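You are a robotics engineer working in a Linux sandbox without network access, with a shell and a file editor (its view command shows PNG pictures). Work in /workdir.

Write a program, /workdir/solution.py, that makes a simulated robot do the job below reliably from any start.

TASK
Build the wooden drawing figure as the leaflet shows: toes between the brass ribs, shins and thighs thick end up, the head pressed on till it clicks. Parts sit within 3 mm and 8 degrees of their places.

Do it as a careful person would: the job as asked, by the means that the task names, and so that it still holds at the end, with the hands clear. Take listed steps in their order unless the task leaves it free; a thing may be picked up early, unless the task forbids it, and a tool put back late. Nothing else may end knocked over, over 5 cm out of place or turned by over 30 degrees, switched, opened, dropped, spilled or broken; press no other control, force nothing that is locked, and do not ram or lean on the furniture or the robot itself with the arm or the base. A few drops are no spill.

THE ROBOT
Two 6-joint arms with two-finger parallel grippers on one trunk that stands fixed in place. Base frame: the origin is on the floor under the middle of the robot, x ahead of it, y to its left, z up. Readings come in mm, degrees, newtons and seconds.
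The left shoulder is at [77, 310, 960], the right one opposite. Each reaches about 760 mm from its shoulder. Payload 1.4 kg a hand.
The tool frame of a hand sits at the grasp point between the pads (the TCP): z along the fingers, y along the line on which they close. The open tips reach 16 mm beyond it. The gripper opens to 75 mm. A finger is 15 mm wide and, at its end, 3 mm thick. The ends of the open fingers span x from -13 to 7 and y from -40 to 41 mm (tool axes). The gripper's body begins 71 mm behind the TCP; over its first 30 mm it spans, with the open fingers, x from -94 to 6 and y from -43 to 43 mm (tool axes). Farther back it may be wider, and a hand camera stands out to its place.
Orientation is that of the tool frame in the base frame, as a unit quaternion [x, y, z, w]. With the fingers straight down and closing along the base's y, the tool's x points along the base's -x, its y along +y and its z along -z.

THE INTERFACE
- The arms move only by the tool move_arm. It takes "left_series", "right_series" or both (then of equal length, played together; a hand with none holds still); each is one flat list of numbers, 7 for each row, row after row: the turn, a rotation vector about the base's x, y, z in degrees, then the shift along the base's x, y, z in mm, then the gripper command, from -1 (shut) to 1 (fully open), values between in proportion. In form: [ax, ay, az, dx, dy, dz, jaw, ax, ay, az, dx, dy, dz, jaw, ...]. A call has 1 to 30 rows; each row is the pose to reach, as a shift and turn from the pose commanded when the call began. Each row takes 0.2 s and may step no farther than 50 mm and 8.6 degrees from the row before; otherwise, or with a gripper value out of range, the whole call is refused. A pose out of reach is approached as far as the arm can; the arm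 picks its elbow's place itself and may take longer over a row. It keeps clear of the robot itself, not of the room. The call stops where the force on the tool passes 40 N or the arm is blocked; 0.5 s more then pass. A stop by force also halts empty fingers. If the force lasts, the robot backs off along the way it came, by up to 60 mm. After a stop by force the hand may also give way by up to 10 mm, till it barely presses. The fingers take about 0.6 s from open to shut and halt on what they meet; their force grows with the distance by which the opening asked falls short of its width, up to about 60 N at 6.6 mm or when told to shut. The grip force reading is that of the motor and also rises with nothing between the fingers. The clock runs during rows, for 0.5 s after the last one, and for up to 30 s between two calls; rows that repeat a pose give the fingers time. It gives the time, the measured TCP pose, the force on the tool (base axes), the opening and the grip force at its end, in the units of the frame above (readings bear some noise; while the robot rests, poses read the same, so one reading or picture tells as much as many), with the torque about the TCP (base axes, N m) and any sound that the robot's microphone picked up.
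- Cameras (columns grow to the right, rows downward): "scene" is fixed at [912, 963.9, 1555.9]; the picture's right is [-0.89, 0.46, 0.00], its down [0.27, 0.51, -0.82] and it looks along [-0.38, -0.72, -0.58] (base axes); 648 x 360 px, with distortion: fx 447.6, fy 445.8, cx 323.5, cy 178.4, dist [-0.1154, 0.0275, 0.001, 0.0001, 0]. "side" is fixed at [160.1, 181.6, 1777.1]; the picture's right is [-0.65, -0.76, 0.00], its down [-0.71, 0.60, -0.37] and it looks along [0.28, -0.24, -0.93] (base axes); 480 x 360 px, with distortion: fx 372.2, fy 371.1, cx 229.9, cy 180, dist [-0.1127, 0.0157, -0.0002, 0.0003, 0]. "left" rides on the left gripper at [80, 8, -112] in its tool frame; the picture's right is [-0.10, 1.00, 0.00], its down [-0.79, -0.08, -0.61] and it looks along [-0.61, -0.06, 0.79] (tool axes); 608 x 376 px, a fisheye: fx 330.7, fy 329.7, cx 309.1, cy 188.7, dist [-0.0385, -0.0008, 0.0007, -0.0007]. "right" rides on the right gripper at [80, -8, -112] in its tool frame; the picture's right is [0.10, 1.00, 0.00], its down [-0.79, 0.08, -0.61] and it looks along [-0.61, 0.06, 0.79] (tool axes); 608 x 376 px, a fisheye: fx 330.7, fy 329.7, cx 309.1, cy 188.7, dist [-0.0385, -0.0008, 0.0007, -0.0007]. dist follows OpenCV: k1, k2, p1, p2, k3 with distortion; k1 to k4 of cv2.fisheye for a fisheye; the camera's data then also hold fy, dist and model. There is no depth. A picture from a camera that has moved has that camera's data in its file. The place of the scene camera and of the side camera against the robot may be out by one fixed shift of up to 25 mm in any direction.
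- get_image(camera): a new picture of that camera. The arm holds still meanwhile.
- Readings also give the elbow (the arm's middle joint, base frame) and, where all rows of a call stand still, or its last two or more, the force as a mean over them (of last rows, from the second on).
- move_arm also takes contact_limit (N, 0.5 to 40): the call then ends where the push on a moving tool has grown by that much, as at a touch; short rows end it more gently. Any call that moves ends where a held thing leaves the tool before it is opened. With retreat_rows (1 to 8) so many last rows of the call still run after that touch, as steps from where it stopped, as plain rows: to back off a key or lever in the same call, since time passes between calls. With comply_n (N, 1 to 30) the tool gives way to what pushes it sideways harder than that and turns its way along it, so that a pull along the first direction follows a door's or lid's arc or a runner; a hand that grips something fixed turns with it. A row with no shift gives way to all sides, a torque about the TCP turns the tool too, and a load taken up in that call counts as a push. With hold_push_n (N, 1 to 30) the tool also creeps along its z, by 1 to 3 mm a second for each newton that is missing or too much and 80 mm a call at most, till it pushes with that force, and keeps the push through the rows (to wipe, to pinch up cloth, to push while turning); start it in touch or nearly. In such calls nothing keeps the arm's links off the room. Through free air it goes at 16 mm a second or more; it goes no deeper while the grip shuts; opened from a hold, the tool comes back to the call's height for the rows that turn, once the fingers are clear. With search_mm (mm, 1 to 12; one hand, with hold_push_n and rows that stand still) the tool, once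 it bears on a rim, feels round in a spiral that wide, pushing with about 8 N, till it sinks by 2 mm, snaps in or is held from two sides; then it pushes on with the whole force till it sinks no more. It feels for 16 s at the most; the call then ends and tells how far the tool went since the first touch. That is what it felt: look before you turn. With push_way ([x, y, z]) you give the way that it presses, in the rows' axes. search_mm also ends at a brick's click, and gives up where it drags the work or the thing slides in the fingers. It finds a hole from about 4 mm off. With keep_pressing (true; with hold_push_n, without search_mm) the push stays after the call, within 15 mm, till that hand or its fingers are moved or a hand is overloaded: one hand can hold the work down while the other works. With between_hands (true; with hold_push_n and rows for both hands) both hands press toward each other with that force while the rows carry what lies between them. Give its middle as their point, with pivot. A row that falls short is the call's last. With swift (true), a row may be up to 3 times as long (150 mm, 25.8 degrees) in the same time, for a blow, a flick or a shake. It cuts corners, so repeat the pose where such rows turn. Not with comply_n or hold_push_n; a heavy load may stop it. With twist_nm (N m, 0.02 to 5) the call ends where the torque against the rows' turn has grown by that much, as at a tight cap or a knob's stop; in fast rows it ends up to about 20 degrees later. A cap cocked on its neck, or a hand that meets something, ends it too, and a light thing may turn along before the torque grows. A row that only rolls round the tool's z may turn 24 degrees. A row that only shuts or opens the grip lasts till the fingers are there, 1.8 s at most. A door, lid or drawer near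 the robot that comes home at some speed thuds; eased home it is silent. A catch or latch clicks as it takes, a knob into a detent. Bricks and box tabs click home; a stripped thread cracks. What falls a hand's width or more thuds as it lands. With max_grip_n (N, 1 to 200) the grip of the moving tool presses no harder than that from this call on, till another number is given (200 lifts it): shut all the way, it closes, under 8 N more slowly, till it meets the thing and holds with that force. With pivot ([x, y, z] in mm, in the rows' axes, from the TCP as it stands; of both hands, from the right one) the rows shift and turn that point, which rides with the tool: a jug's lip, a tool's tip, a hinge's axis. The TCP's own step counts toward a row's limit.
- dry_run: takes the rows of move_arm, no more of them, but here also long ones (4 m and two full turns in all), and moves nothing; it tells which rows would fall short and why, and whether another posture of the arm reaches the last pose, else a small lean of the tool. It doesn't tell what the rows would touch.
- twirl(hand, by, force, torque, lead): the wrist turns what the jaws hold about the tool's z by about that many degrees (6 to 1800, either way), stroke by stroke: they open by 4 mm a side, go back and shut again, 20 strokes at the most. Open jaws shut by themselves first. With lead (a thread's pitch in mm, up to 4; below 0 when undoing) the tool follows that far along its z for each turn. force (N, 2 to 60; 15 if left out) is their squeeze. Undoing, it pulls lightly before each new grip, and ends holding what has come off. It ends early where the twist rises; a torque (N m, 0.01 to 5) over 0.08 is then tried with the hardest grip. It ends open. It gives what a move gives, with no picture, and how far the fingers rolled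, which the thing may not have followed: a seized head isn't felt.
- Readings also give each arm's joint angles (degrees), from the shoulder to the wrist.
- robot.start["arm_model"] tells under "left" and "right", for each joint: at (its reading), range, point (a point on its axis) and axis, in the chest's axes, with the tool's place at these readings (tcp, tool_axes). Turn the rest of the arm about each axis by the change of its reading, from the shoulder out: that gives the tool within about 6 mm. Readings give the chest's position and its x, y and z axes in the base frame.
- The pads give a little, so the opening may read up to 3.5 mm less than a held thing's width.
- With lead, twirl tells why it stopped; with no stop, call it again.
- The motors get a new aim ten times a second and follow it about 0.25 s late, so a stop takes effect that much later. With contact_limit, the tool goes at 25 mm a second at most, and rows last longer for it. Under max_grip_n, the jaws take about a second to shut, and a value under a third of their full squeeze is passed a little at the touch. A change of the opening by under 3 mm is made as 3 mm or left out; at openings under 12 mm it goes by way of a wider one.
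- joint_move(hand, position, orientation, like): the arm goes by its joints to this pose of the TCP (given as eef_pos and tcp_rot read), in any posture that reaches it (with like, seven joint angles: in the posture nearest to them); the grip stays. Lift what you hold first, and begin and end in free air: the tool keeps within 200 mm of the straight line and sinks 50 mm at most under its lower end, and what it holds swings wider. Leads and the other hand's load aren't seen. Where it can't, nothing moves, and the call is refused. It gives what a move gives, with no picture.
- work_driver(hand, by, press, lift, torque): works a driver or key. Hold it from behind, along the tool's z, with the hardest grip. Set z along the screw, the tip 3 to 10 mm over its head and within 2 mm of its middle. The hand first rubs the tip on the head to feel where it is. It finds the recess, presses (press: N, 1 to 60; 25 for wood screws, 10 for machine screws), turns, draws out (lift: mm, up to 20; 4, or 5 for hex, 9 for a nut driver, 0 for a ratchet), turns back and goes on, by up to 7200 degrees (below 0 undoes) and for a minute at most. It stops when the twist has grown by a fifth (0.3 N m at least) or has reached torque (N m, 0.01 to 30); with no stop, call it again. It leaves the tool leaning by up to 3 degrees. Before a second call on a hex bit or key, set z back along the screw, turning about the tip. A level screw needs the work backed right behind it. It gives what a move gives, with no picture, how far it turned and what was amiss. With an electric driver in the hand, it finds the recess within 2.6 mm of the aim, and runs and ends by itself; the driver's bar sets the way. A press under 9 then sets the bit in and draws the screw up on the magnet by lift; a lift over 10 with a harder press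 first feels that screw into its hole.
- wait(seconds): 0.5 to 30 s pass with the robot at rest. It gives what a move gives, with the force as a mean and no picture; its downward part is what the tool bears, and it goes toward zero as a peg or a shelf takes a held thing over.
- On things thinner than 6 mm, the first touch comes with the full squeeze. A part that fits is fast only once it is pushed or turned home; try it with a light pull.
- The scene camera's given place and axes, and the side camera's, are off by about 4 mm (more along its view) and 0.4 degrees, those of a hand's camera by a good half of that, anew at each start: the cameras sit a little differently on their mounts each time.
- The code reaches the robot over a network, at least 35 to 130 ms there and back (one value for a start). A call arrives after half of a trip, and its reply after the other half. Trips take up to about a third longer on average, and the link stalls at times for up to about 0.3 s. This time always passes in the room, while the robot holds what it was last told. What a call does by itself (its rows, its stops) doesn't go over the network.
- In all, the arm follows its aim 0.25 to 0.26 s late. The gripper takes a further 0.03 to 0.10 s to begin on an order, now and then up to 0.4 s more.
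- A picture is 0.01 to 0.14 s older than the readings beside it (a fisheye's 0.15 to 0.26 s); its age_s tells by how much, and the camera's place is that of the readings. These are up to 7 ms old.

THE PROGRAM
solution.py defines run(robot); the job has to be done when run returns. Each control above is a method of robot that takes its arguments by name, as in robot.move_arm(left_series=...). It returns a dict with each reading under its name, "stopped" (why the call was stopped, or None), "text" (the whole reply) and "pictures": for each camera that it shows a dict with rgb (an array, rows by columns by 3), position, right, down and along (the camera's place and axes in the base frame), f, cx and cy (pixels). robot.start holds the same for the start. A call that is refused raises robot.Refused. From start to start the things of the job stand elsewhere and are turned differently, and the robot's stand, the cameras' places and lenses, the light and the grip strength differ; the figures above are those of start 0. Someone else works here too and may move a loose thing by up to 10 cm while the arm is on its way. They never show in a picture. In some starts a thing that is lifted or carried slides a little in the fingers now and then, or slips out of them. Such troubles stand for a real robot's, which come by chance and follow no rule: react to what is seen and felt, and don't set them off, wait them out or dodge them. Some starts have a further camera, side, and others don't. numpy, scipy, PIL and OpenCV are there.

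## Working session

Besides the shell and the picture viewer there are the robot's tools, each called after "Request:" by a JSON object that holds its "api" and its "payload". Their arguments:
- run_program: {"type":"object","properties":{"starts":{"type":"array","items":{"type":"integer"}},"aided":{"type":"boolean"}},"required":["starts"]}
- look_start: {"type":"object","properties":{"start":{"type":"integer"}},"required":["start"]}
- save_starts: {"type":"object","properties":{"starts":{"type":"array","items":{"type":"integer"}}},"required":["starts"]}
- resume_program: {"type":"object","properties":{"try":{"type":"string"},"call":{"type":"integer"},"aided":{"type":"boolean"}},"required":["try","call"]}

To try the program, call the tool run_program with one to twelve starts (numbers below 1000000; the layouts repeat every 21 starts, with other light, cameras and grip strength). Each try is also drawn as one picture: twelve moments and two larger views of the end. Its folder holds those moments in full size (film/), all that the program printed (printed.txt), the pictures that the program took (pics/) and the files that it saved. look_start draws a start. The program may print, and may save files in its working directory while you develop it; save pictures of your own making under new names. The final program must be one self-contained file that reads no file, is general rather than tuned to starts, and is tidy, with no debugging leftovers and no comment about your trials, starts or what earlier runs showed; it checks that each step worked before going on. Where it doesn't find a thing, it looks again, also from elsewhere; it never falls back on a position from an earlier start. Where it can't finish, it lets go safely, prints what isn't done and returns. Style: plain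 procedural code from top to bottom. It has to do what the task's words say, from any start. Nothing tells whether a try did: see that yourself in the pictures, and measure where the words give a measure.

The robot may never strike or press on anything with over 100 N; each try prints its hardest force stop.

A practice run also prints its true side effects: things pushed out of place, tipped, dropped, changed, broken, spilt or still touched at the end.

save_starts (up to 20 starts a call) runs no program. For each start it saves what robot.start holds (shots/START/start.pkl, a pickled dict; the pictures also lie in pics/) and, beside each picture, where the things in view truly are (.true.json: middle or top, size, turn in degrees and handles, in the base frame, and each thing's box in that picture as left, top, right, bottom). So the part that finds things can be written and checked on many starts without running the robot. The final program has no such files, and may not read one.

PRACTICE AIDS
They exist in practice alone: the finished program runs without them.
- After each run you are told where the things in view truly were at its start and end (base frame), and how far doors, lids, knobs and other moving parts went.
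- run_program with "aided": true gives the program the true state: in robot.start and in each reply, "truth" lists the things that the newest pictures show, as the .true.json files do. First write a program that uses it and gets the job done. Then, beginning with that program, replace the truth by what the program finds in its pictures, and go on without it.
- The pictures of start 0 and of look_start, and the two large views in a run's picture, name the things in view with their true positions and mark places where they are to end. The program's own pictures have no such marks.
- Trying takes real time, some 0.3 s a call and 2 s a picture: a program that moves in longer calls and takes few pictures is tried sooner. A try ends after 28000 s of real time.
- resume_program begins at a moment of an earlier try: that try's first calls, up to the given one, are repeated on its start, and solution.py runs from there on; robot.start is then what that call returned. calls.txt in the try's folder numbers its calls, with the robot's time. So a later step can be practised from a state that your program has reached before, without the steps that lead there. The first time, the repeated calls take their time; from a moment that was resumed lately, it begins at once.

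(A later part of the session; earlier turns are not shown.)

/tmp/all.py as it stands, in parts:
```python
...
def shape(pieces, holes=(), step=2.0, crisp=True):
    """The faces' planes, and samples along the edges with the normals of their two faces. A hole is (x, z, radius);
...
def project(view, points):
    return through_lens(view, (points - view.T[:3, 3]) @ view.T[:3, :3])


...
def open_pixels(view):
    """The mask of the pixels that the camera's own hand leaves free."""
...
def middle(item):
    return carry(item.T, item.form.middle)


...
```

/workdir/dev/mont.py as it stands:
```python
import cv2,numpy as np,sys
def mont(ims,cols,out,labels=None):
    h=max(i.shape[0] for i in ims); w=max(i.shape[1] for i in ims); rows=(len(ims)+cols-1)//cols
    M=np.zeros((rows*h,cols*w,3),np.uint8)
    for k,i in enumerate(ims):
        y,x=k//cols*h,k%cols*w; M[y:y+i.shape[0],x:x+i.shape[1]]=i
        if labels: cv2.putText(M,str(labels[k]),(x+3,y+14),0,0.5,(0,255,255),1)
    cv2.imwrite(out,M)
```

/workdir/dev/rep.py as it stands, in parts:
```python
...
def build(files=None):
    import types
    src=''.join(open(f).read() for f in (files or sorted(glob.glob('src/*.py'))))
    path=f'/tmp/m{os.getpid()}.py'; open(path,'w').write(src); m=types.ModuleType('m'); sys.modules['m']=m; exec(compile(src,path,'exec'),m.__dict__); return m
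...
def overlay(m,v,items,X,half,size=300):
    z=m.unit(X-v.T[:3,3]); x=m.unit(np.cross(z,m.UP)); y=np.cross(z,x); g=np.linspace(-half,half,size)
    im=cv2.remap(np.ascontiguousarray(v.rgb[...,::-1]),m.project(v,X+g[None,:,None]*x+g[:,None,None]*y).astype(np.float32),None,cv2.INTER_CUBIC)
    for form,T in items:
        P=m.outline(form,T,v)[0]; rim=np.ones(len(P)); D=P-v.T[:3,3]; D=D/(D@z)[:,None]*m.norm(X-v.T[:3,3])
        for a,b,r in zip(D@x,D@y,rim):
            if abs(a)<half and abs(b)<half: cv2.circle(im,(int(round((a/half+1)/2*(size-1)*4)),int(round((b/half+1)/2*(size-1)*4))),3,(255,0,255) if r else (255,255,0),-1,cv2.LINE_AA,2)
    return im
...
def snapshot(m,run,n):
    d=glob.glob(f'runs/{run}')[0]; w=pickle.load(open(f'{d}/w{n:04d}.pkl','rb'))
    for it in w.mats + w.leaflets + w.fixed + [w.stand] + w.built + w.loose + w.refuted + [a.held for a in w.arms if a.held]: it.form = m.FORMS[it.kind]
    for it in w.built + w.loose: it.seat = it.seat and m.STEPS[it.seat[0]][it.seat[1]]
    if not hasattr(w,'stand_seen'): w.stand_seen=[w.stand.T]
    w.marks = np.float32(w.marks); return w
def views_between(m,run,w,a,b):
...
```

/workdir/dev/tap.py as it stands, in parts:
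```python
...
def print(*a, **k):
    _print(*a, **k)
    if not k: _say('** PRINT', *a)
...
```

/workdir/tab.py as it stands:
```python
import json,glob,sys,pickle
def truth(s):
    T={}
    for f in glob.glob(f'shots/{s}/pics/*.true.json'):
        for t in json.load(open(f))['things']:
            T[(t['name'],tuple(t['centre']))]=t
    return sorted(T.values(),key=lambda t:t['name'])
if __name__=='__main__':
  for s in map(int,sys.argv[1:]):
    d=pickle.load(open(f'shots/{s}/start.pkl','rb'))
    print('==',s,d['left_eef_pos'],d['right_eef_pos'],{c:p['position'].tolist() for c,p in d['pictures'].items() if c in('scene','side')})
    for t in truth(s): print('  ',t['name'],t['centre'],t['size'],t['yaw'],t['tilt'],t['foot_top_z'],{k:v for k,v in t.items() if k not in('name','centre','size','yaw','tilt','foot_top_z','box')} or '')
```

Request:
{"api": "run_program", "payload": {"starts": [78,93,75,65,66,69]}}

```text
start 78: the program ran to its end; ended at 3312 s after 1418 calls; force stops 0; side effects: none; picture: runs/046_start78/film.png
truly, at the start (base frame, mm): figure stand middle [494.0, -53.0, 817.0], turned -176.0 degrees; wooden foot middle [373.0, -110.0, 738.0], turned 170.0 degrees; wooden foot middle [466.0, 324.0, 738.0], turned -44.0 degrees; wooden shin middle [460.0, 135.0, 759.0], turned -90.0 degrees; wooden shin middle [530.0, 255.0, 759.0], turned -90.0 degrees; small joint ball middle [516.0, 330.0, 736.0], turned -24.0 degrees; small joint ball middle [382.0, 62.0, 736.0], turned 138.0 degrees; wooden thigh middle [591.0, 126.0, 766.0], turned -137.0 degrees; wooden thigh middle [460.0, 195.0, 766.0], turned -90.0 degrees; small joint ball middle [624.0, 337.0, 736.0], turned -138.0 degrees; small joint ball middle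 [375.0, 287.0, 736.0], turned -36.0 degrees; wooden pelvis middle [450.0, -312.0, 790.0], turned 89.0 degrees; large waist ball middle [435.0, -182.0, 738.0], turned 56.0 degrees; wooden chest middle [618.0, -503.0, 759.0], turned 72.0 degrees; wooden arm middle [590.0, -383.0, 811.0], turned -90.0 degrees; wooden arm middle [590.0, -328.0, 811.0], turned 90.0 degrees
truly, at the end (base frame, mm): figure stand middle [494.0, -53.0, 817.0], turned -176.0 degrees; wooden foot middle [510.0, -38.0, 756.0], turned -175.0 degrees; wooden foot middle [475.0, -41.0, 756.0], turned -177.0 degrees; wooden shin middle [476.0, -54.0, 784.0], turned -96.0 degrees; wooden shin middle [512.0, -52.0, 784.0], turned -138.0 degrees; small joint ball middle [476.0, -54.0, 878.0], turned -73.0 degrees; small joint ball middle [476.0, -54.0, 811.0], turned 112.0 degrees; wooden thigh middle [512.0, -52.0, 845.0], turned -112.0 degrees; wooden thigh middle [476.0, -54.0, 845.0], turned -73.0 degrees; small joint ball middle [512.0, -52.0, 878.0], turned 158.0 degrees; small joint ball middle [512.0, -52.0, 811.0], turned -87.0 degrees; wooden pelvis middle [493.0, -53.0, 935.0], turned -176.0 degrees; large waist ball middle [495.0, -54.0, 920.0], turned 14.0 degrees; wooden chest middle [494.0, -52.0, 957.0], turned 3.0 degrees; wooden arm middle [542.0, -50.0, 916.0], turned 3.0 degrees; wooden arm middle [445.0, -54.0, 916.0], turned -177.0 degrees
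Setback: the left arm finds no free way
Setback: the head has moved
Setback: the head isn't where it was
The figure is built.

start 93: the program ran to its end; ended at 2573 s after 1079 calls; force stops 0; side effects: none; picture: runs/046_start93/film.png
truly, at the start (base frame, mm): figure stand middle [452.0, -96.0, 817.0], turned -80.0 degrees; wooden foot middle [314.0, -133.0, 738.0], turned 145.0 degrees; wooden foot middle [497.0, 47.0, 747.0], turned 37.0 degrees; wooden shin middle [360.0, 135.0, 759.0], turned -90.0 degrees; wooden shin middle [444.0, 229.0, 759.0], turned 111.0 degrees; small joint ball middle [343.0, -40.0, 736.0], turned 17.0 degrees; small joint ball middle [273.0, 263.0, 736.0], turned 146.0 degrees; wooden thigh middle [500.0, 135.0, 766.0], turned -90.0 degrees; wooden thigh middle [360.0, 195.0, 766.0], turned -90.0 degrees; small joint ball middle [539.0, 178.0, 745.0], turned -99.0 degrees; small joint ball middle [443.0, 372.0, 736.0], turned -9.0 degrees; wooden pelvis middle [433.0, -393.0, 790.0], turned 155.0 degrees; large waist ball middle [414.0, -255.0, 747.0], turned 122.0 degrees; wooden chest middle [512.0, -515.0, 759.0], turned 109.0 degrees; wooden arm middle [490.0, -382.0, 811.0], turned -90.0 degrees; wooden arm middle [490.0, -328.0, 811.0], turned 90.0 degrees
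truly, at the end (base frame, mm): figure stand middle [452.0, -96.0, 817.0], turned -80.0 degrees; wooden foot middle [436.0, -81.0, 756.0], turned -81.0 degrees; wooden foot middle [441.0, -116.0, 756.0], turned -82.0 degrees; wooden shin middle [455.0, -114.0, 784.0], turned -89.0 degrees; wooden shin middle [449.0, -79.0, 784.0], turned 116.0 degrees; small joint ball middle [449.0, -78.0, 811.0], turned -21.0 degrees; small joint ball middle [455.0, -113.0, 811.0], turned 98.0 degrees; wooden thigh middle [448.0, -78.0, 845.0], turned -144.0 degrees; wooden thigh middle [455.0, -113.0, 845.0], turned -88.0 degrees; small joint ball middle [456.0, -114.0, 878.0], turned -158.0 degrees; small joint ball middle [448.0, -78.0, 878.0], turned -21.0 degrees; wooden pelvis middle [452.0, -96.0, 935.0], turned 100.0 degrees; large waist ball middle [451.0, -96.0, 920.0], turned -160.0 degrees; wooden chest middle [451.0, -95.0, 957.0], turned 100.0 degrees; wooden arm middle [443.0, -48.0, 916.0], turned 100.0 degrees; wooden arm middle [460.0, -143.0, 916.0], turned -80.0 degrees
The figure is built.

start 75: the program ran to its end; ended at 2751 s after 1159 calls; force stops 0; side effects: none; picture: runs/046_start75/film.png
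truly, at the start (base frame, mm): figure stand middle [470.0, -28.0, 817.0], turned 85.0 degrees; wooden foot middle [529.0, 416.0, 738.0], turned -174.0 degrees; wooden foot middle [509.0, 217.0, 747.0], turned -2.0 degrees; wooden shin middle [460.0, 185.0, 759.0], turned -90.0 degrees; wooden shin middle [530.0, 305.0, 759.0], turned -90.0 degrees; small joint ball middle [406.0, 178.0, 739.0], turned -180.0 degrees; small joint ball middle [371.0, 22.0, 736.0], turned -56.0 degrees; wooden thigh middle [596.0, 169.0, 766.0], turned 44.0 degrees; wooden thigh middle [460.0, 245.0, 766.0], turned -90.0 degrees; small joint ball middle [388.0, 358.0, 736.0], turned 166.0 degrees; small joint ball middle [594.0, 50.0, 736.0], turned -125.0 degrees; wooden pelvis middle [373.0, -260.0, 739.0], turned -111.0 degrees; large waist ball middle [579.0, -198.0, 747.0], turned 50.0 degrees; wooden chest middle [483.0, -495.0, 759.0], turned 172.0 degrees; wooden arm middle [622.0, -331.0, 811.0], turned -90.0 degrees; wooden arm middle [622.0, -276.0, 811.0], turned 90.0 degrees
truly, at the end (base frame, mm): figure stand middle [470.0, -29.0, 817.0], turned 85.0 degrees; wooden foot middle [481.0, -47.0, 756.0], turned 85.0 degrees; wooden foot middle [485.0, -13.0, 756.0], turned 84.0 degrees; wooden shin middle [471.0, -11.0, 784.0], turned -153.0 degrees; wooden shin middle [467.0, -46.0, 784.0], turned -128.0 degrees; small joint ball middle [468.0, -47.0, 878.0], turned 158.0 degrees; small joint ball middle [471.0, -11.0, 811.0], turned -93.0 degrees; wooden thigh middle [471.0, -11.0, 845.0], turned 9.0 degrees; wooden thigh middle [468.0, -47.0, 845.0], turned 146.0 degrees; small joint ball middle [468.0, -47.0, 811.0], turned 103.0 degrees; small joint ball middle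 [471.0, -10.0, 878.0], turned -147.0 degrees; wooden pelvis middle [469.0, -28.0, 935.0], turned -96.0 degrees; large waist ball middle [469.0, -27.0, 920.0], turned 89.0 degrees; wooden chest middle [469.0, -27.0, 957.0], turned -95.0 degrees; wooden arm middle [464.0, -75.0, 916.0], turned -95.0 degrees; wooden arm middle [473.0, 21.0, 916.0], turned 85.0 degrees
The figure is built.

start 65: the program ran to its end; ended at 3246 s after 1368 calls; force stops 0; side effects: none; picture: runs/046_start65/film.png
truly, at the start (base frame, mm): figure stand middle [517.0, -97.0, 817.0], turned 175.0 degrees; wooden foot middle [404.0, -133.0, 738.0], turned 150.0 degrees; wooden foot middle [606.0, 197.0, 747.0], turned 51.0 degrees; wooden shin middle [460.0, 85.0, 759.0], turned -90.0 degrees; wooden shin middle [528.0, 193.0, 759.0], turned 28.0 degrees; small joint ball middle [524.0, 307.0, 736.0], turned 97.0 degrees; small joint ball middle [565.0, 135.0, 745.0], turned -166.0 degrees; wooden thigh middle [600.0, 85.0, 766.0], turned -90.0 degrees; wooden thigh middle [460.0, 145.0, 766.0], turned -90.0 degrees; small joint ball middle [627.0, 271.0, 736.0], turned 25.0 degrees; small joint ball middle [368.0, 169.0, 736.0], turned -141.0 degrees; wooden pelvis middle [442.0, -200.0, 781.0], turned -2.0 degrees; large waist ball middle [336.0, -350.0, 738.0], turned 144.0 degrees; wooden chest middle [462.0, -320.0, 768.0], turned 101.0 degrees; wooden arm middle [536.0, -454.0, 811.0], turned -98.0 degrees; wooden arm middle [543.0, -399.0, 811.0], turned 82.0 degrees
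truly, at the end (base frame, mm): figure stand middle [517.0, -97.0, 817.0], turned 175.0 degrees; wooden foot middle [500.0, -82.0, 756.0], turned 173.0 degrees; wooden foot middle [535.0, -84.0, 756.0], turned 175.0 degrees; wooden shin middle [498.0, -95.0, 784.0], turned -108.0 degrees; wooden shin middle [535.0, -98.0, 784.0], turned 69.0 degrees; small joint ball middle [498.0, -95.0, 878.0], turned 56.0 degrees; small joint ball middle [498.0, -96.0, 811.0], turned 175.0 degrees; wooden thigh middle [534.0, -98.0, 845.0], turned -129.0 degrees; wooden thigh middle [498.0, -95.0, 845.0], turned -112.0 degrees; small joint ball middle [534.0, -98.0, 878.0], turned 8.0 degrees; small joint ball middle [534.0, -98.0, 811.0], turned 148.0 degrees; wooden pelvis middle [517.0, -97.0, 935.0], turned -6.0 degrees; large waist ball middle [517.0, -97.0, 920.0], turned 117.0 degrees; wooden chest middle [517.0, -96.0, 957.0], turned 174.0 degrees; wooden arm middle [565.0, -101.0, 916.0], turned -6.0 degrees; wooden arm middle [469.0, -92.0, 916.0], turned 174.0 degrees
Setback: the shin has moved
Setback: the shin has moved
Setback: the shin has moved
Setback: the shin has moved
Setback: the arm binds in this grip
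Setback: the head has moved
Setback: the head isn't where it was
The figure is built.

start 66: the program ran to its end; ended at 2968 s after 1286 calls; force stops 0; side effects: none; picture: runs/046_start66/film.png
truly, at the start (base frame, mm): figure stand middle [486.0, -14.0, 817.0], turned -21.0 degrees; wooden foot middle [423.0, 196.0, 747.0], turned 28.0 degrees; wooden foot middle [495.0, 380.0, 738.0], turned -157.0 degrees; wooden shin middle [360.0, 185.0, 759.0], turned -90.0 degrees; wooden shin middle [430.0, 305.0, 759.0], turned -90.0 degrees; small joint ball middle [295.0, -51.0, 736.0], turned 19.0 degrees; small joint ball middle [312.0, 26.0, 736.0], turned 39.0 degrees; wooden thigh middle [500.0, 185.0, 766.0], turned -90.0 degrees; wooden thigh middle [346.0, 260.0, 766.0], turned 41.0 degrees; small joint ball middle [572.0, 130.0, 736.0], turned 111.0 degrees; small joint ball middle [280.0, 191.0, 736.0], turned -16.0 degrees; wooden pelvis middle [381.0, -256.0, 790.0], turned 10.0 degrees; large waist ball middle [414.0, -355.0, 747.0], turned -140.0 degrees; wooden chest middle [335.0, -324.0, 768.0], turned -33.0 degrees; wooden arm middle [484.0, -355.0, 811.0], turned -103.0 degrees; wooden arm middle [497.0, -302.0, 811.0], turned 77.0 degrees
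truly, at the end (base frame, mm): figure stand middle [486.0, -14.0, 817.0], turned -21.0 degrees; wooden foot middle [464.0, -20.0, 756.0], turned -22.0 degrees; wooden foot middle [498.0, -33.0, 756.0], turned -22.0 degrees; wooden shin middle [470.0, -8.0, 784.0], turned -100.0 degrees; wooden shin middle [504.0, -21.0, 784.0], turned -67.0 degrees; small joint ball middle [504.0, -21.0, 878.0], turned -56.0 degrees; small joint ball middle [504.0, -21.0, 811.0], turned 0.0 degrees; wooden thigh middle [503.0, -21.0, 845.0], turned -128.0 degrees; wooden thigh middle [469.0, -7.0, 845.0], turned -3.0 degrees; small joint ball middle [469.0, -7.0, 878.0], turned 80.0 degrees; small joint ball middle [470.0, -8.0, 811.0], turned -63.0 degrees; wooden pelvis middle [486.0, -14.0, 935.0], turned 158.0 degrees; large waist ball middle [485.0, -14.0, 920.0], turned 173.0 degrees; wooden chest middle [486.0, -13.0, 957.0], turned -21.0 degrees; wooden arm middle [441.0, 3.0, 916.0], turned 159.0 degrees; wooden arm middle [532.0, -31.0, 916.0], turned -21.0 degrees
Setback: the ball isn't where it was
Setback: the head has moved
Setback: the head isn't where it was
The figure is built.

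start 69: the program ran to its end; ended at 2617 s after 1107 calls; force stops 0; side effects: none; picture: runs/046_start69/film.png
truly, at the start (base frame, mm): figure stand middle [477.0, -118.0, 817.0], turned -63.0 degrees; wooden foot middle [337.0, -35.0, 738.0], turned -122.0 degrees; wooden foot middle [346.0, 205.0, 738.0], turned 97.0 degrees; wooden shin middle [410.0, 85.0, 759.0], turned -90.0 degrees; wooden shin middle [480.0, 205.0, 759.0], turned -90.0 degrees; small joint ball middle [433.0, 224.0, 745.0], turned -169.0 degrees; small joint ball middle [480.0, 286.0, 736.0], turned -27.0 degrees; wooden thigh middle [550.0, 85.0, 766.0], turned -90.0 degrees; wooden thigh middle [429.0, 136.0, 766.0], turned 31.0 degrees; small joint ball middle [538.0, 149.0, 745.0], turned -113.0 degrees; small joint ball middle [586.0, 276.0, 736.0], turned -118.0 degrees; wooden pelvis middle [335.0, -184.0, 781.0], turned -76.0 degrees; large waist ball middle [483.0, -406.0, 747.0], turned 129.0 degrees; wooden chest middle [337.0, -382.0, 759.0], turned 116.0 degrees; wooden arm middle [552.0, -485.0, 811.0], turned -98.0 degrees; wooden arm middle [559.0, -431.0, 811.0], turned 82.0 degrees
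truly, at the end (base frame, mm): figure stand middle [477.0, -118.0, 817.0], turned -63.0 degrees; wooden foot middle [473.0, -140.0, 756.0], turned -62.0 degrees; wooden foot middle [456.0, -108.0, 756.0], turned -64.0 degrees; wooden shin middle [469.0, -102.0, 784.0], turned -169.0 degrees; wooden shin middle [484.0, -134.0, 784.0], turned -99.0 degrees; small joint ball middle [485.0, -134.0, 811.0], turned -159.0 degrees; small joint ball middle [468.0, -101.0, 878.0], turned -34.0 degrees; wooden thigh middle [484.0, -134.0, 845.0], turned -42.0 degrees; wooden thigh middle [468.0, -102.0, 845.0], turned -18.0 degrees; small joint ball middle [468.0, -102.0, 811.0], turned -141.0 degrees; small joint ball middle [485.0, -135.0, 878.0], turned -165.0 degrees; wooden pelvis middle [477.0, -118.0, 935.0], turned -62.0 degrees; large waist ball middle [476.0, -118.0, 920.0], turned 169.0 degrees; wooden chest middle [476.0, -118.0, 957.0], turned 118.0 degrees; wooden arm middle [499.0, -161.0, 916.0], turned -62.0 degrees; wooden arm middle [454.0, -75.0, 916.0], turned 118.0 degrees
The figure is built.
```

```bash
cd /workdir; for s in 78 65 66; do echo "#### $s"; grep -nE "PRINT|!!|TAPERR" runs/046_start$s/trace.txt | cut -c1-200; done; grep -n -B22 -A14 "head has moved" runs/046_start78/trace.txt | cut -c1-220
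```

```text
#### 78
138: 315    !! None heard: thud
164: 367 ** PRINT Setback: the left arm finds no free way
578:1058 ** PRINT Setback: the head has moved
582:1067 ** PRINT Setback: the head isn't where it was
628:1224    !! stopped in row 14 (left hand): the arm was blocked; the commanded pose is now the measured one heard: snap / stopped in row 14 (left hand): the arm was blocked; the commanded pose is no
747:1419 ** PRINT The figure is built.
#### 65
129: 302 ** PRINT Setback: the shin has moved
135: 319 ** PRINT Setback: the shin has moved
141: 335 ** PRINT Setback: the shin has moved
150: 440 ** PRINT Setback: the shin has moved
543:1129 ** PRINT Setback: the arm binds in this grip
581:1198 ** PRINT Setback: the head has moved
585:1208 ** PRINT Setback: the head isn't where it was
619:1344    !! stopped in row 14 (right hand): the arm was blocked; the commanded pose is now the measured one heard: snap / stopped in row 14 (right hand): the arm was blocked; the commanded pose is 
633:1369 ** PRINT The figure is built.
#### 66
33: 133    !! None heard: thud
167: 374 ** PRINT Setback: the ball isn't where it was
539:1120 ** PRINT Setback: the head has moved
543:1129 ** PRINT Setback: the head isn't where it was
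574:1260    !! stopped in row 14 (right hand): the arm was blocked; the commanded pose is now the measured one heard: snap / stopped in row 14 (right hand): the arm was blocked; the commanded pose is 
588:1287 ** PRINT The figure is built.
556-1029   fit_figure chest conf 0.47 [493.2 -49.  918.7] tilt 1.2 hd -176.3 [42, 50, 48]
557-1029   fit_hold arm conf 0.54 [535.7 -45.  982.1] tilt 1.8 hd 9.2 [56, 54, 48]
558-1029   fit_hold arm conf 0.54 [535.8 -45.5 982.1] tilt 1.9 hd 11.3 [57, 54, 48]
559-1029   in hand [-1.8  1.1  0.2] [-2.4 -2.1 -4.7] off [ 1.7  0.5 16.5] [ 0.2 -1.8  5. ]
560-1030    glide to z 990.9 miss [-0.8 -0.4  3.1]
561-1031    glide to z 986.9 miss [-0.2  0.3 -0.6]
562-1032    glide to z 982.9 miss [-0.2  0.3  1.6]
563-1033    glide to z 976.4 miss [0.3 0.3 1.3]
564-1034    glide to z 970.4 miss [-0.3 -0.4 -2.4]
565-1044   fit_figure chest conf 0.47 [493.5 -49.4 919.2] tilt 1.1 hd -176.0 [41, 50, 50]
566-1044   fit_hold arm conf 0.52 [533.7 -45.7 953.1] tilt 0.8 hd 4.7 [54, 44, 55]
567-1044   fit_hold arm conf 0.51 [533.7 -45.2 953.1] tilt 0.6 hd 2.1 [52, 44, 55]
568-1044   in hand [0.2 0.2 0.1] [-0.3  0.6 -0.6] off [ -0.1   0.6 -13.4] [-0.5  0.6  0.6]
569-1045    glide to z 964.7 miss [1.3 0.9 1.8]
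570-1047    glide to z 994.4 miss [-0.3  0.7 -2. ]
571-1054   fit_figure chest conf 0.53 [493.7 -49.2 919.1] tilt 0.9 hd -175.8 [55, 50]
572-1054   find_seated arm conf 0.55 [533.8 -45.1 951.1] tilt 4.2 hd 4.1 [52, 57]
573-1054   seated arm h 1.7 twist -0.0 base 0.1 crooked 0.03 facing -175.9
574-1054   SEAT arm
575-1054 == advance head 1
576-1054  take head right pitch 37>-54 w 26.8 stop 0 cost 1.1 seat [ 493.5  -57.8 1003. ]
577-1058   reach_for head conf 0.19 [ 611.2 -204.   742.6] tilt 91.0 hd -103.2 [19]
578:1058 ** PRINT Setback: the head has moved
579-1058 == recover
580-1061 == advance head 1
581-1067   examine head conf 0.05 [ 606.9 -179.3  738.8] tilt 80.1 hd -24.3 [8, 1]
582-1067 ** PRINT Setback: the head isn't where it was
583-1067 == recover
584-1159   find_stand stand conf 0.50 [493.2 -50.1 721.3] tilt 0.1 hd -175.9 [47, 52, 49, 30, 49, 55, 58, 0, 47, 55, 45, 0, 48, 45]
585-1159   find_stand stand conf 0.49 [492.5 -48.9 721.4] tilt 0.4 hd -177.1 [47, 52, 46, 22, 47, 55, 57, 0, 44, 53, 46, 0, 49, 45]
586-1159   STOCK 28 [492.5 -48.9 721.4] -177 [('head', 666, 40, 11)]
587-1159 == advance head 1
588-1166   examine head conf 0.61 [680.4  35.5 733.7] tilt 90.2 hd -111.2 [53, 65]
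589-1166  take head left pitch 42>-48 w 26.8 stop 0 cost 3.9 seat [ 483.4  -53.1 1004.6]
590-1170   reach_for head conf 0.56 [680.   35.7 733.3] tilt 90.2 hd -111.0 [56]
591-1171    glide to z 756.4 miss [-0.2 -0.5 -0.2]
592-1172    glide to z 752.4 miss [1.2 0.4 2.2]
```

```bash
cd /workdir; grep -n -B10 -A3 "head has moved" runs/046_start65/trace.txt runs/046_start66/trace.txt | cut -d: -f2- | cut -c1-200; grep -n -B6 -A3 "shin has moved" runs/046_start65/trace.txt | cut -c1-200; cat dev/vs.py
```

```text
runs/046_start65/trace.txt-571-1181   in hand [ 0.4  0.5 -0.6] [0.4 0.3 2.4] off [ 0.3  0.6 -9.5] [ 1.4  0.3 -1.8]
runs/046_start65/trace.txt-572-1182    glide to z 964.1 miss [1.7 0.9 2.2]
runs/046_start65/trace.txt-573-1184    glide to z 995.4 miss [ 0.9  0.5 -2.3]
runs/046_start65/trace.txt-574-1191   fit_figure chest conf 0.48 [ 518.7 -102.   925.1] tilt 1.0 hd 173.8 [52, 44]
runs/046_start65/trace.txt-575-1191   find_seated arm conf 0.55 [ 559.2 -106.4  956.6] tilt 3.3 hd -2.4 [54, 54]
runs/046_start65/trace.txt-576-1191   seated arm h 1.5 twist 3.1 base -0.7 crooked 0.44 facing 174.5
runs/046_start65/trace.txt-577-1191   SEAT arm
runs/046_start65/trace.txt-578-1191 == advance head 1
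runs/046_start65/trace.txt-579-1191  take head right pitch -16>72 w 26.8 stop 0 cost 0.9 seat [ 513.5 -105.  1003.2]
runs/046_start65/trace.txt-580-1198   reach_for head conf 0.08 [ 575.8 -302.4  747.9] tilt 88.3 hd -170.9 [8]
581:1198 ** PRINT Setback: the head has moved
runs/046_start65/trace.txt-582-1198 == recover
runs/046_start65/trace.txt-583-1202 == advance head 1
runs/046_start65/trace.txt-584-1208   examine head conf 0.11 [ 571.3 -286.4  726. ] tilt 11.7 hd 9.3 [16, 6]
--
runs/046_start66/trace.txt-529-1104   in hand [-0.6  0.   0.4] [-1.1  0.2 -0.2] off [-0.2 -0.  -9.3] [ 0.6 -0.3  1. ]
runs/046_start66/trace.txt-530-1105    glide to z 964.9 miss [-0.3 -0.6  0.5]
runs/046_start66/trace.txt-531-1107    glide to z 994.9 miss [ 0.3  0.4 -0.3]
runs/046_start66/trace.txt-532-1115   fit_figure chest conf 0.57 [477.3 -19.6 926.9] tilt 0.6 hd -21.1 [52, 60]
runs/046_start66/trace.txt-533-1115   find_seated arm conf 0.54 [439.8  -5.5 958.3] tilt 3.5 hd 159.5 [48, 60]
runs/046_start66/trace.txt-534-1115   seated arm h 1.3 twist 1.5 base 0.8 crooked 0.21 facing -21.9
runs/046_start66/trace.txt-535-1115   SEAT arm
runs/046_start66/trace.txt-536-1115 == advance head 1
runs/046_start66/trace.txt-537-1115  take head right pitch 8>96 w 26.8 stop 0 cost 1.4 seat [ 467.7  -21.6 1003.8]
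runs/046_start66/trace.txt-538-1120   reach_for head conf 0.14 [ 497.2 -194.3  748.2] tilt 87.7 hd 124.5 [14]
539:1120 ** PRINT Setback: the head has moved
runs/046_start66/trace.txt-540-1120 == recover
runs/046_start66/trace.txt-541-1123 == advance head 1
runs/046_start66/trace.txt-542-1129   examine head conf 0.11 [ 514.3 -179.6  738.7] tilt 9.7 hd 8.8 [4, 18]
123- 289   seated shin h 0.0 twist -6.8 base -0.3 crooked 0.00 facing 174.7
124- 289   SEAT shin
125- 289 == advance shin 1
126- 296   examine shin conf 0.70 [534.1 187.7 734.2] tilt 0.2 hd 6.2 [73, 65]
127- 296  take shin right pitch 60>60 w 17.4 stop 0 cost 1.0 seat [ 536.4 -113.5  795.5]
128- 302   reach_for shin conf 0.00 [533.9 187.6 734.4] tilt 0.0 hd 6.3 [0]
129: 302 ** PRINT Setback: the shin has moved
130- 302 == recover
131- 306 == advance shin 1
132- 312   examine shin conf 0.70 [533.6 187.9 734.4] tilt 0.1 hd -1.2 [70, 66]
133- 312  take shin right pitch 60>60 w 17.4 stop 0 cost 1.4 seat [ 536.7 -110.   791.7]
134- 319   reach_for shin conf 0.00 [533.4 187.7 734.4] tilt 0.0 hd -1.4 [0]
135: 319 ** PRINT Setback: the shin has moved
136- 319 == recover
137- 323 == advance shin 1
138- 329   examine shin conf 0.70 [533.5 187.8 734.5] tilt 0.3 hd -2.8 [69, 69]
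139- 329  take shin right pitch 60>60 w 17.4 stop 0 cost 1.8 seat [ 536.7 -110.   791.7]
140- 335   reach_for shin conf 0.00 [533.4 187.5 734.5] tilt 0.0 hd -3.1 [0]
141: 335 ** PRINT Setback: the shin has moved
142- 335 == recover
143- 427   find_stand stand conf 0.56 [ 519.6 -103.5  727.2] tilt 0.4 hd 174.1 [47, 55, 0, 0, 55, 57, 60, 0, 62, 61, 60, 54, 43, 44]
144- 427   find_stand stand conf 0.56 [ 519.4 -103.3  726.9] tilt 0.1 hd 174.4 [47, 55, 0, 0, 55, 57, 59, 0, 66, 61, 60, 51, 43, 44]
145- 427   STOCK 28 [ 519.4 -103.3  726.9] 174 [('arm', 543, -400, 0), ('arm', 533, -467, 0), ('ball', 571, 128, 17), ('ball', 374, 165, 11), ('ball', 532, 303, 7), ('ball', 635, 265, 6), ('chest', 46
146- 427 == advance shin 1
147- 433   examine shin conf 0.69 [533.3 187.8 734.5] tilt 0.2 hd 172.2 [73, 60]
148- 433  take shin right pitch 60>60 w 17.4 stop 0 cost 1.5 seat [ 536.4 -113.5  795.5]
149- 440   reach_for shin conf 0.00 [533.1 187.7 734.5] tilt 0.0 hd 172.4 [0]
150: 440 ** PRINT Setback: the shin has moved
151- 440 == recover
152- 444 == advance shin 1
153- 451   examine shin conf 0.62 [534.6 188.5 734.1] tilt 0.3 hd -178.8 [72, 47]
import sys,glob,cv2,os
sys.path.insert(0,'/workdir/dev')
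from mont import mont
d=glob.glob('/workdir/runs/'+sys.argv[1])[0]; fs=sorted(f for p in sys.argv[2:] for f in glob.glob(d+'/v'+p+'*.jpg'))
mont([cv2.imread(f) for f in fs],2 if len(fs)>1 else 1,'/tmp/v.png',[os.path.basename(f)[1:-4] for f in fs])
```

```bash
cd /workdir; for s in 78 65 66; do echo "### $s"; grep -nE "head|== advance|^ *[0-9]+  take" runs/046_start$s/trace.txt | sed -e 's/STOCK.*\((.head.[^)]*)\).*/STOCK \1/' | awk -F: '$1>0' | grep -E "head|take (pelvis|waist|chest|arm)" | cut -c1-170; done; python3 dev/vs.py 046_start65 0302 0319 0296
```

```text
### 78
8:  89   STOCK ('head', 596, -200, 18)
400: 774   examine head conf 0.64 [ 611.3 -203.9  743.4] tilt 91.0 hd -103.3 [62, 62]
402: 780  take pelvis right pitch 48>48 w 29.4 stop 0 cost 1.2 seat [486.  -49.4 893.3]
431: 826  take waist right pitch 36>36 w 26 stop 0 cost 1.9 seat [488.1 -54.6 921.9]
464: 879  take chest right pitch 66>66 w 12.2 stop 0 cost 4.9 seat [483.8 -45.5 980.6]
505: 943  take arm right pitch 71>67 w 12.9 stop 0 cost 4.6 seat [421.1 -58.  917.4]
544:1005  take arm right pitch 39>42 w 21.6 stop 0 cost 9.5 seat [529.9 -50.5 966.2]
575:1054 == advance head 1
576:1054  take head right pitch 37>-54 w 26.8 stop 0 cost 1.1 seat [ 493.5  -57.8 1003. ]
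577:1058   reach_for head conf 0.19 [ 611.2 -204.   742.6] tilt 91.0 hd -103.2 [19]
578:1058 ** PRINT Setback: the head has moved
580:1061 == advance head 1
581:1067   examine head conf 0.05 [ 606.9 -179.3  738.8] tilt 80.1 hd -24.3 [8, 1]
582:1067 ** PRINT Setback: the head isn't where it was
586:1159   STOCK ('head', 666, 40, 11)
587:1159 == advance head 1
588:1166   examine head conf 0.61 [680.4  35.5 733.7] tilt 90.2 hd -111.2 [53, 65]
589:1166  take head left pitch 42>-48 w 26.8 stop 0 cost 3.9 seat [ 483.4  -53.1 1004.6]
590:1170   reach_for head conf 0.56 [680.   35.7 733.3] tilt 90.2 hd -111.0 [56]
602:1189   fit_hold head conf 0.59 [485.7 -49.5 994.6] tilt 3.3 hd 125.5 [58, 50, 37]
603:1189   fit_hold head conf 0.60 [485.8 -49.6 994.6] tilt 3.7 hd 128.6 [60, 50, 37]
618:1210   fit_hold head conf 0.55 [493.2 -48.9 980.4] tilt 1.8 hd 121.6 [55, 46, 24]
624:1222   fit_hold head conf 0.53 [494.7 -48.2 981.9] tilt 1.9 hd 121.3 [55, 42, 40]
625:1222   fit_hold head conf 0.52 [494.6 -47.7 982.2] tilt 3.5 hd 121.7 [53, 41, 41]
631:1236   find_seated head conf 0.57 [492.9 -48.2 977.4] tilt 1.1 hd -174.4 [51, 61]
632:1236   seated head h 0.0 twist 1.5 base 2.2 crooked 0.00 facing -175.9
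633:1236   SEAT head
### 65
8:  89   STOCK ('head', 573, -285, 19)
145: 427   STOCK ('head', 573, -285, 21)
398: 888   examine head conf 0.64 [ 575.8 -302.3  748.5] tilt 88.3 hd -170.9 [64, 61]
400: 894  take pelvis right pitch 48>48 w 29.4 stop 0 cost 0.8 seat [ 511.4 -101.   899.6]
429: 940  take waist right pitch 48>48 w 26 stop 0 cost 1.8 seat [ 510.5 -105.8  926.6]
461: 993  take chest right pitch 48>48 w 32.4 stop 0 cost 0.6 seat [ 514.3 -102.1  957.8]
492:1047  take arm right pitch 28>24 w 21.6 stop 0 cost 3.5 seat [474.3 -98.1 965.6]
531:1113  take arm right pitch 27>30 w 21.6 stop 0 cost 9.5 seat [ 554.4 -109.1  973.5]
548:1140  take arm right pitch 45>48 w 21.6 stop 0 cost 2.0 seat [ 554.6 -107.   964.3]
578:1191 == advance head 1
579:1191  take head right pitch -16>72 w 26.8 stop 0 cost 0.9 seat [ 513.5 -105.  1003.2]
580:1198   reach_for head conf 0.08 [ 575.8 -302.4  747.9] tilt 88.3 hd -170.9 [8]
581:1198 ** PRINT Setback: the head has moved
583:1202 == advance head 1
584:1208   examine head conf 0.11 [ 571.3 -286.4  726. ] tilt 11.7 hd 9.3 [16, 6]
585:1208 ** PRINT Setback: the head isn't where it was
589:1297   STOCK ('head', 667, -207, 14)
590:1297 == advance head 1
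591:1303   examine head conf 0.59 [ 674.3 -221.7  739. ] tilt 88.2 hd -148.0 [60, 56]
592:1303  take head right pitch -17>78 w 26.8 stop 0 cost 4.5 seat [ 508.5 -101.9 1005.2]
593:1307   reach_for head conf 0.63 [ 674.1 -222.1  739.1] tilt 88.2 hd -148.4 [63]
608:1330   fit_hold head conf 0.56 [ 517.4 -103.8  997.6] tilt 2.7 hd 98.9 [57, 50, 45]
609:1330   fit_hold head conf 0.56 [ 517.7 -103.8  997.7] tilt 2.7 hd 102.3 [56, 50, 44]
615:1342   fit_hold head conf 0.54 [ 519.1 -103.7  986.4] tilt 1.8 hd 98.4 [54, 49, 42]
616:1342   fit_hold head conf 0.54 [ 519.2 -103.7  986.4] tilt 2.0 hd 98.3 [54, 49, 42]
622:1354   find_seated head conf 0.63 [ 520.1 -102.9  984.3] tilt 0.2 hd 174.0 [59, 63]
623:1354   seated head h 0.0 twist -0.5 base -0.4 crooked 0.00 facing 174.5
624:1354   SEAT head
### 66
8:  89   STOCK ('head', 512, -186, 26)
171: 466   STOCK ('head', 512, -185, 20)
378: 849   examine head conf 0.67 [ 497.2 -194.3  748.5] tilt 87.7 hd 124.5 [67, 65]
380: 855  take pelvis right pitch 36>36 w 4.8 stop 0 cost 1.4 seat [475.8 -22.8 939.8]
411: 907  take waist right pitch 48>48 w 26 stop 4 cost 1.8 seat [468.  -23.1 927.6]
441: 956  take chest right pitch 48>48 w 32.4 stop 0 cost 3.0 seat [472.1 -18.4 958. ]
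472:1007  take arm right pitch 44>48 w 21.6 stop 0 cost 2.4 seat [510.3 -33.1 964.7]
505:1062  take arm right pitch 46>42 w 21.6 stop 0 cost 1.7 seat [435.5  -1.6 966.4]
536:1115 == advance head 1
537:1115  take head right pitch 8>96 w 26.8 stop 0 cost 1.4 seat [ 467.7  -21.6 1003.8]
538:1120   reach_for head conf 0.14 [ 497.2 -194.3  748.2] tilt 87.7 hd 124.5 [14]
539:1120 ** PRINT Setback: the head has moved
541:1123 == advance head 1
542:1129   examine head conf 0.11 [ 514.3 -179.6  738.7] tilt 9.7 hd 8.8 [4, 18]
543:1129 ** PRINT Setback: the head isn't where it was
547:1215   STOCK ('head', 504, -122, 13)
548:1215 == advance head 1
549:1221   examine head conf 0.59 [ 485.3 -122.3  739.6] tilt 86.9 hd 96.0 [60, 56]
550:1221  take head right pitch 9>96 w 26.8 stop 0 cost 1.9 seat [ 465.2  -21.9 1004.8]
551:1225   reach_for head conf 0.61 [ 485.  -122.5  739.5] tilt 86.9 hd 96.5 [61]
564:1246   fit_hold head conf 0.63 [ 475.3  -21.3 1000. ] tilt 1.4 hd 78.7 [59, 63, 61]
565:1246   fit_hold head conf 0.63 [ 475.3  -21.2 1000. ] tilt 1.4 hd 76.3 [59, 63, 62]
571:1258   fit_hold head conf 0.59 [478.9 -18.2 988.7] tilt 1.1 hd 73.8 [59, 55, 52]
577:1270   find_seated head conf 0.60 [476.  -19.9 985.9] tilt 1.9 hd -31.9 [62, 55]
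578:1270   seated head h 0.0 twist -10.0 base 0.8 crooked 0.00 facing -21.9
579:1270   SEAT head
```

View /tmp/v.png

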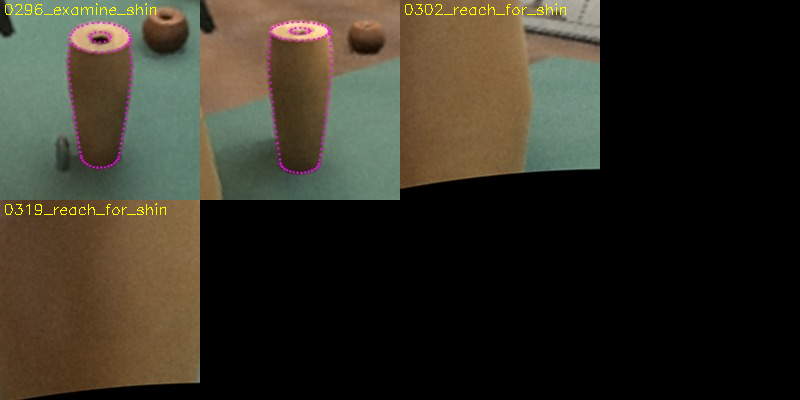

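```bash
cd /workdir; cat > dev/when.py <<'EOF'
import sys; sys.path[:0]=['dev']
from rep import *
m=build(); globals().update({k:v for k,v in vars(m).items() if not k.startswith('__')})
run,n,a,b,kind=sys.argv[1],int(sys.argv[2]),int(sys.argv[3]),int(sys.argv[4]),sys.argv[5]
w=snapshot(m,run,n); it=[i for i in w.loose if i.kind==kind][0]; X=middle(it); ims=[];labs=[]
for v in views_between(m,run,w,a,b):
    uv=project(v,X[None])[0]
    if 15<uv[0]<593 and 10<uv[1]<366 and (X-v.T[:3,3])@v.T[:3,2]>0 and open_pixels(v)[int(uv[1]),int(uv[0])]:
        ims.append(overlay(m,v,[(it.form,it.T)],X,90,200)); labs.append(str(v.call))
mont(ims,7,'/tmp/v.png',labs); print(labs)
EOF
ls runs/046_start78/w*.pkl | tail -14 | xargs -n1 basename | tr '\n' ' '; python3 dev/when.py 046_start78 1053 765 1070 head
```

```text
w1046.pkl w1053.pkl w1060.pkl w1158.pkl w1225.pkl w1235.pkl w1243.pkl w1296.pkl w1323.pkl w1339.pkl w1366.pkl w1376.pkl w1402.pkl w1409.pkl ['770', '773', '779', '830', '875', '882', '933', '942', '1004', '1057', '1063', '1066']
```

View /tmp/v.png

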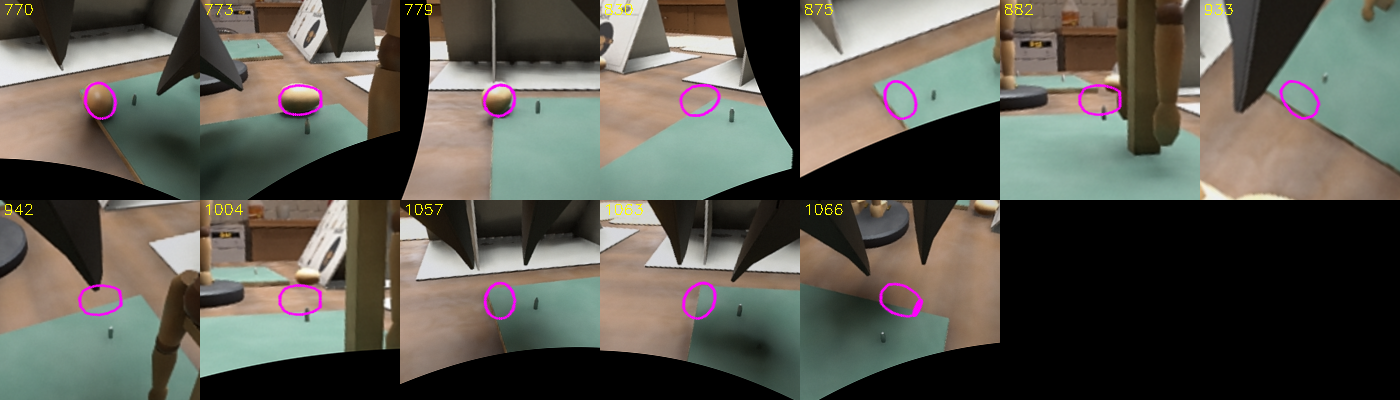

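```bash
cd /workdir; python3 dev/when.py 046_start65 1190 880 1210 head; cp /tmp/v.png /tmp/v1.png; python3 dev/when.py 046_start66 1114 840 1130 head; python3 -c "
import cv2,numpy as np
a,b=cv2.imread('/tmp/v1.png'),cv2.imread('/tmp/v.png'); w=max(a.shape[1],b.shape[1]); cv2.imwrite('/tmp/v.png',np.vstack([np.pad(x,((0,10),(0,w-x.shape[1]),(0,0))) for x in (a,b)]))"
```

```text
['881', '884', '887', '893', '897', '943', '989', '997', '1037', '1043', '1046', '1067', '1081', '1096', '1112', '1197', '1204', '1207']
['842', '845', '848', '854', '859', '891', '906', '911', '959', '997', '1003', '1011', '1058', '1061', '1066', '1086', '1102', '1110', '1119', '1125', '1128']
```

View /tmp/v.png

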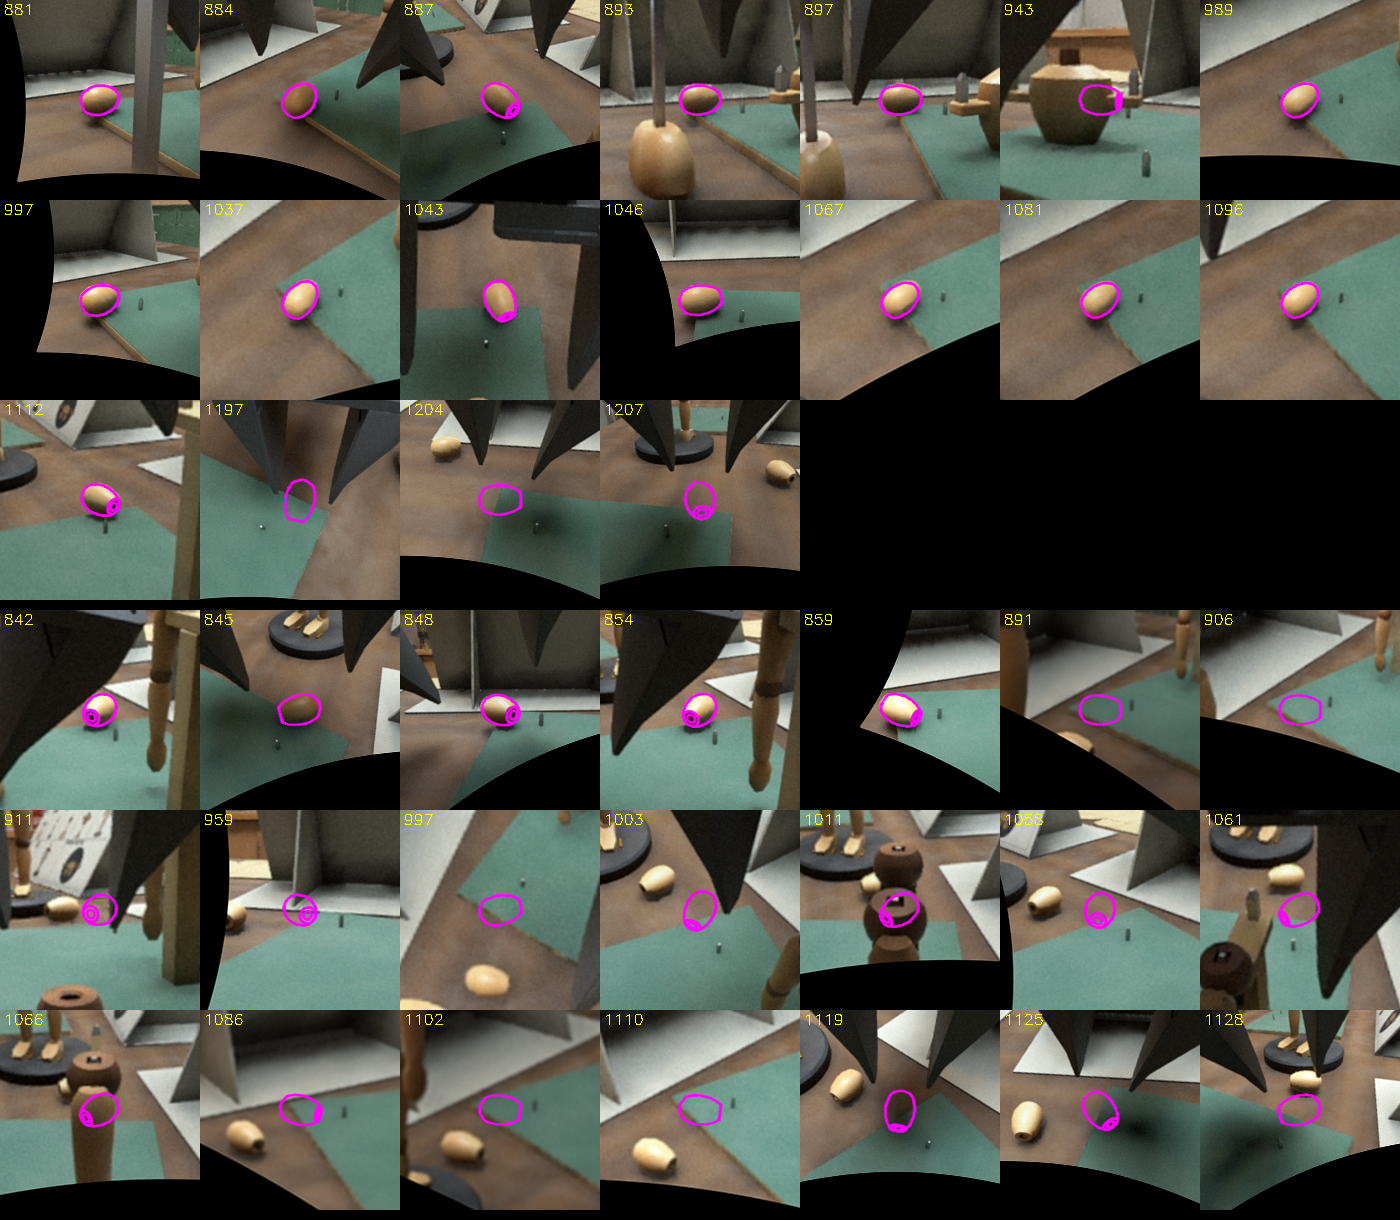

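```bash
cd /workdir; grep -lE "head (has moved|isn't where)" runs/*/trace.txt; cat dev/col.py; grep -n "def agreement" -A22 src/e_fit.py; grep -n "def outline_of" -A16 src/*.py | cut -d- -f3-; grep -n "def aligned" -A14 src/*.py | cut -d- -f3-
```

```text
runs/037_start9/trace.txt
runs/041_start45/trace.txt
runs/041_start50/trace.txt
runs/046_start65/trace.txt
runs/046_start66/trace.txt
runs/046_start78/trace.txt
import sys,re; sys.path[:0]=['dev']
from rep import *
m=build()
class Rb: pass
COL=m.SimpleNamespace(form=m.shape([m.lathe((933,45),(1030,45),at=(77,y,0),sides=8) for y in(-310,310)],step=25),T=np.eye(4))
out=[]
for d in sorted(glob.glob('runs/04[0125]*')):
    try: log=pickle.load(open(d+'/log.pkl','rb'))
    except Exception: continue
    rb=Rb(); rb.start=log[0][2]; arms={n:m.new_arm(rb,n) for n in('left','right')}
    for side,a in arms.items():
        Q=[]
        for i,(name,k,r) in enumerate(log):
            if name=='move_arm' and not isinstance(r,str) and side+'_series' in k: m.take_readings(a,r); Q.append(np.r_[a.read,i,'short by' in r['text']])
        Q=np.array(Q); G=np.array([m.gaps([s],[COL],99.) for s in m.body(a,Q[:,:6],75)]).T
        for j in np.argsort(G.min(1))[:2]: out.append((G[j].min().round(),d[5:],side,Q[j].round(),G[j].round()))
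for o in sorted(out,key=lambda o:o[0])[:14]: print(*o)
q=np.array([[28,-33,145,39,-5,8.]]); print([m.gaps([s],[COL],99.) for s in m.body(arms['right'],q,75)])
print([m.gaps(m.body(a,m.for_side(a,m.SURVEY),75),[COL],99.) for a in arms.values()])
80:def agreement(group, views, others):
81-    """How well the views bear out a group's outline, from 0 to 1."""
82-    matched, length = 0, 10
83-    for view in views:
84-        _, pixels, normals, lengths = outline_of(group, view, others)
85-        matched += np.max([edge_match(view.edges, pixels + k * normals, normals) for k in (-1, 0, 1)], 0) @ lengths
86-        length += lengths.sum()
87-    return matched / length
88-
89-
90-LOOKS = (spin("z", 137.508 * np.arange(200)) @ spin("y", np.degrees(np.arccos(np.linspace(-0.995, 0.995, 200)))))[:, :3, 2]
91-
92-
93-@cache
94-def silhouettes(kind):
95-    """For each direction of view: evenly spread samples of the outline, as points, directions and the length that each stands for."""
96-    form, rows = FORMS[kind], []
97-    count = int(np.clip(form.radius, 20, 64))
98-    for look in LOOKS:
99-        chosen = edges_seen(form, form.middle + 400 * look)
100-        way = np.cumsum(norm(np.cross(form.along[chosen], look)))
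101-        chosen = chosen[np.searchsorted(way, (np.arange(count) + 0.5) / count * way[-1])]
102-        rows.append(np.c_[form.points[chosen], unit(form.along[chosen]) * way[-1] / count])
src/e_fit.py:9:def outline_of(group, view, others):
    """The edge samples that a view shows of some things, past its own hand, each other and the others."""
    own_hand = as_things(hand_solids(view.hand, view.width), 1)
    scene = {id(item): item for item in [*group, *others, *view.other_hand, *own_hand]}.values()
    parts = [outline(item.form, item.T, view, [(other.form, other.T, other.margin) for other in scene if other is not item])
             for item in group]
    return [np.concatenate(column) for column in zip(*parts)]


def edge_rates(group, view, others):
    """The group's outline in a view, how its shifts and turns move that outline, and the weight of each sample."""
    points, pixels, normals, lengths = outline_of(group, view, others)
    rates = pixel_rates(view, points, normals)
    turn_rates = np.radians(np.cross(points - middle(group[0]), rates))
    return points, pixels, normals, np.c_[rates, turn_rates], lengths / (1.5 + (rates ** 2).sum(1))


src/e_fit.py:37:def aligned(view, group, others, reach):
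    """A copy of the view, shifted across its line of sight by up to reach mm so that the group fits it best."""
    shifts = lattice(*[np.arange(-reach, reach + 0.1, 0.5)] * 2) @ np.linalg.svd([middle(group[0]) - view.T[:3, 3]])[2][1:]
    back = pose(-best_move(group, [view], others, shifts, 12))
    return changed(view, T=back @ view.T, hand=back @ view.hand)


def move_to_fit(group, views, others, moves, doubt):
    move = np.r_[best_move(group, views, others, moves, doubt), 0]
    for item, T in zip(group, turned_about(group[0].T[:3, 3], move[3] * UP, move[:3]) @ [item.T for item in group]):
        item.T = T


def fit(groups, views, others=(), doubt=((5, 5, 5, 20, 20, 20),), drift=(0.3,), spreads=(2.5, 2, 1.5, 1, 1, 0.8), axes=np.eye(3)):
    """Moves rigid groups of things till their edges lie on those of the pictures, and gives the views as corrected.
```

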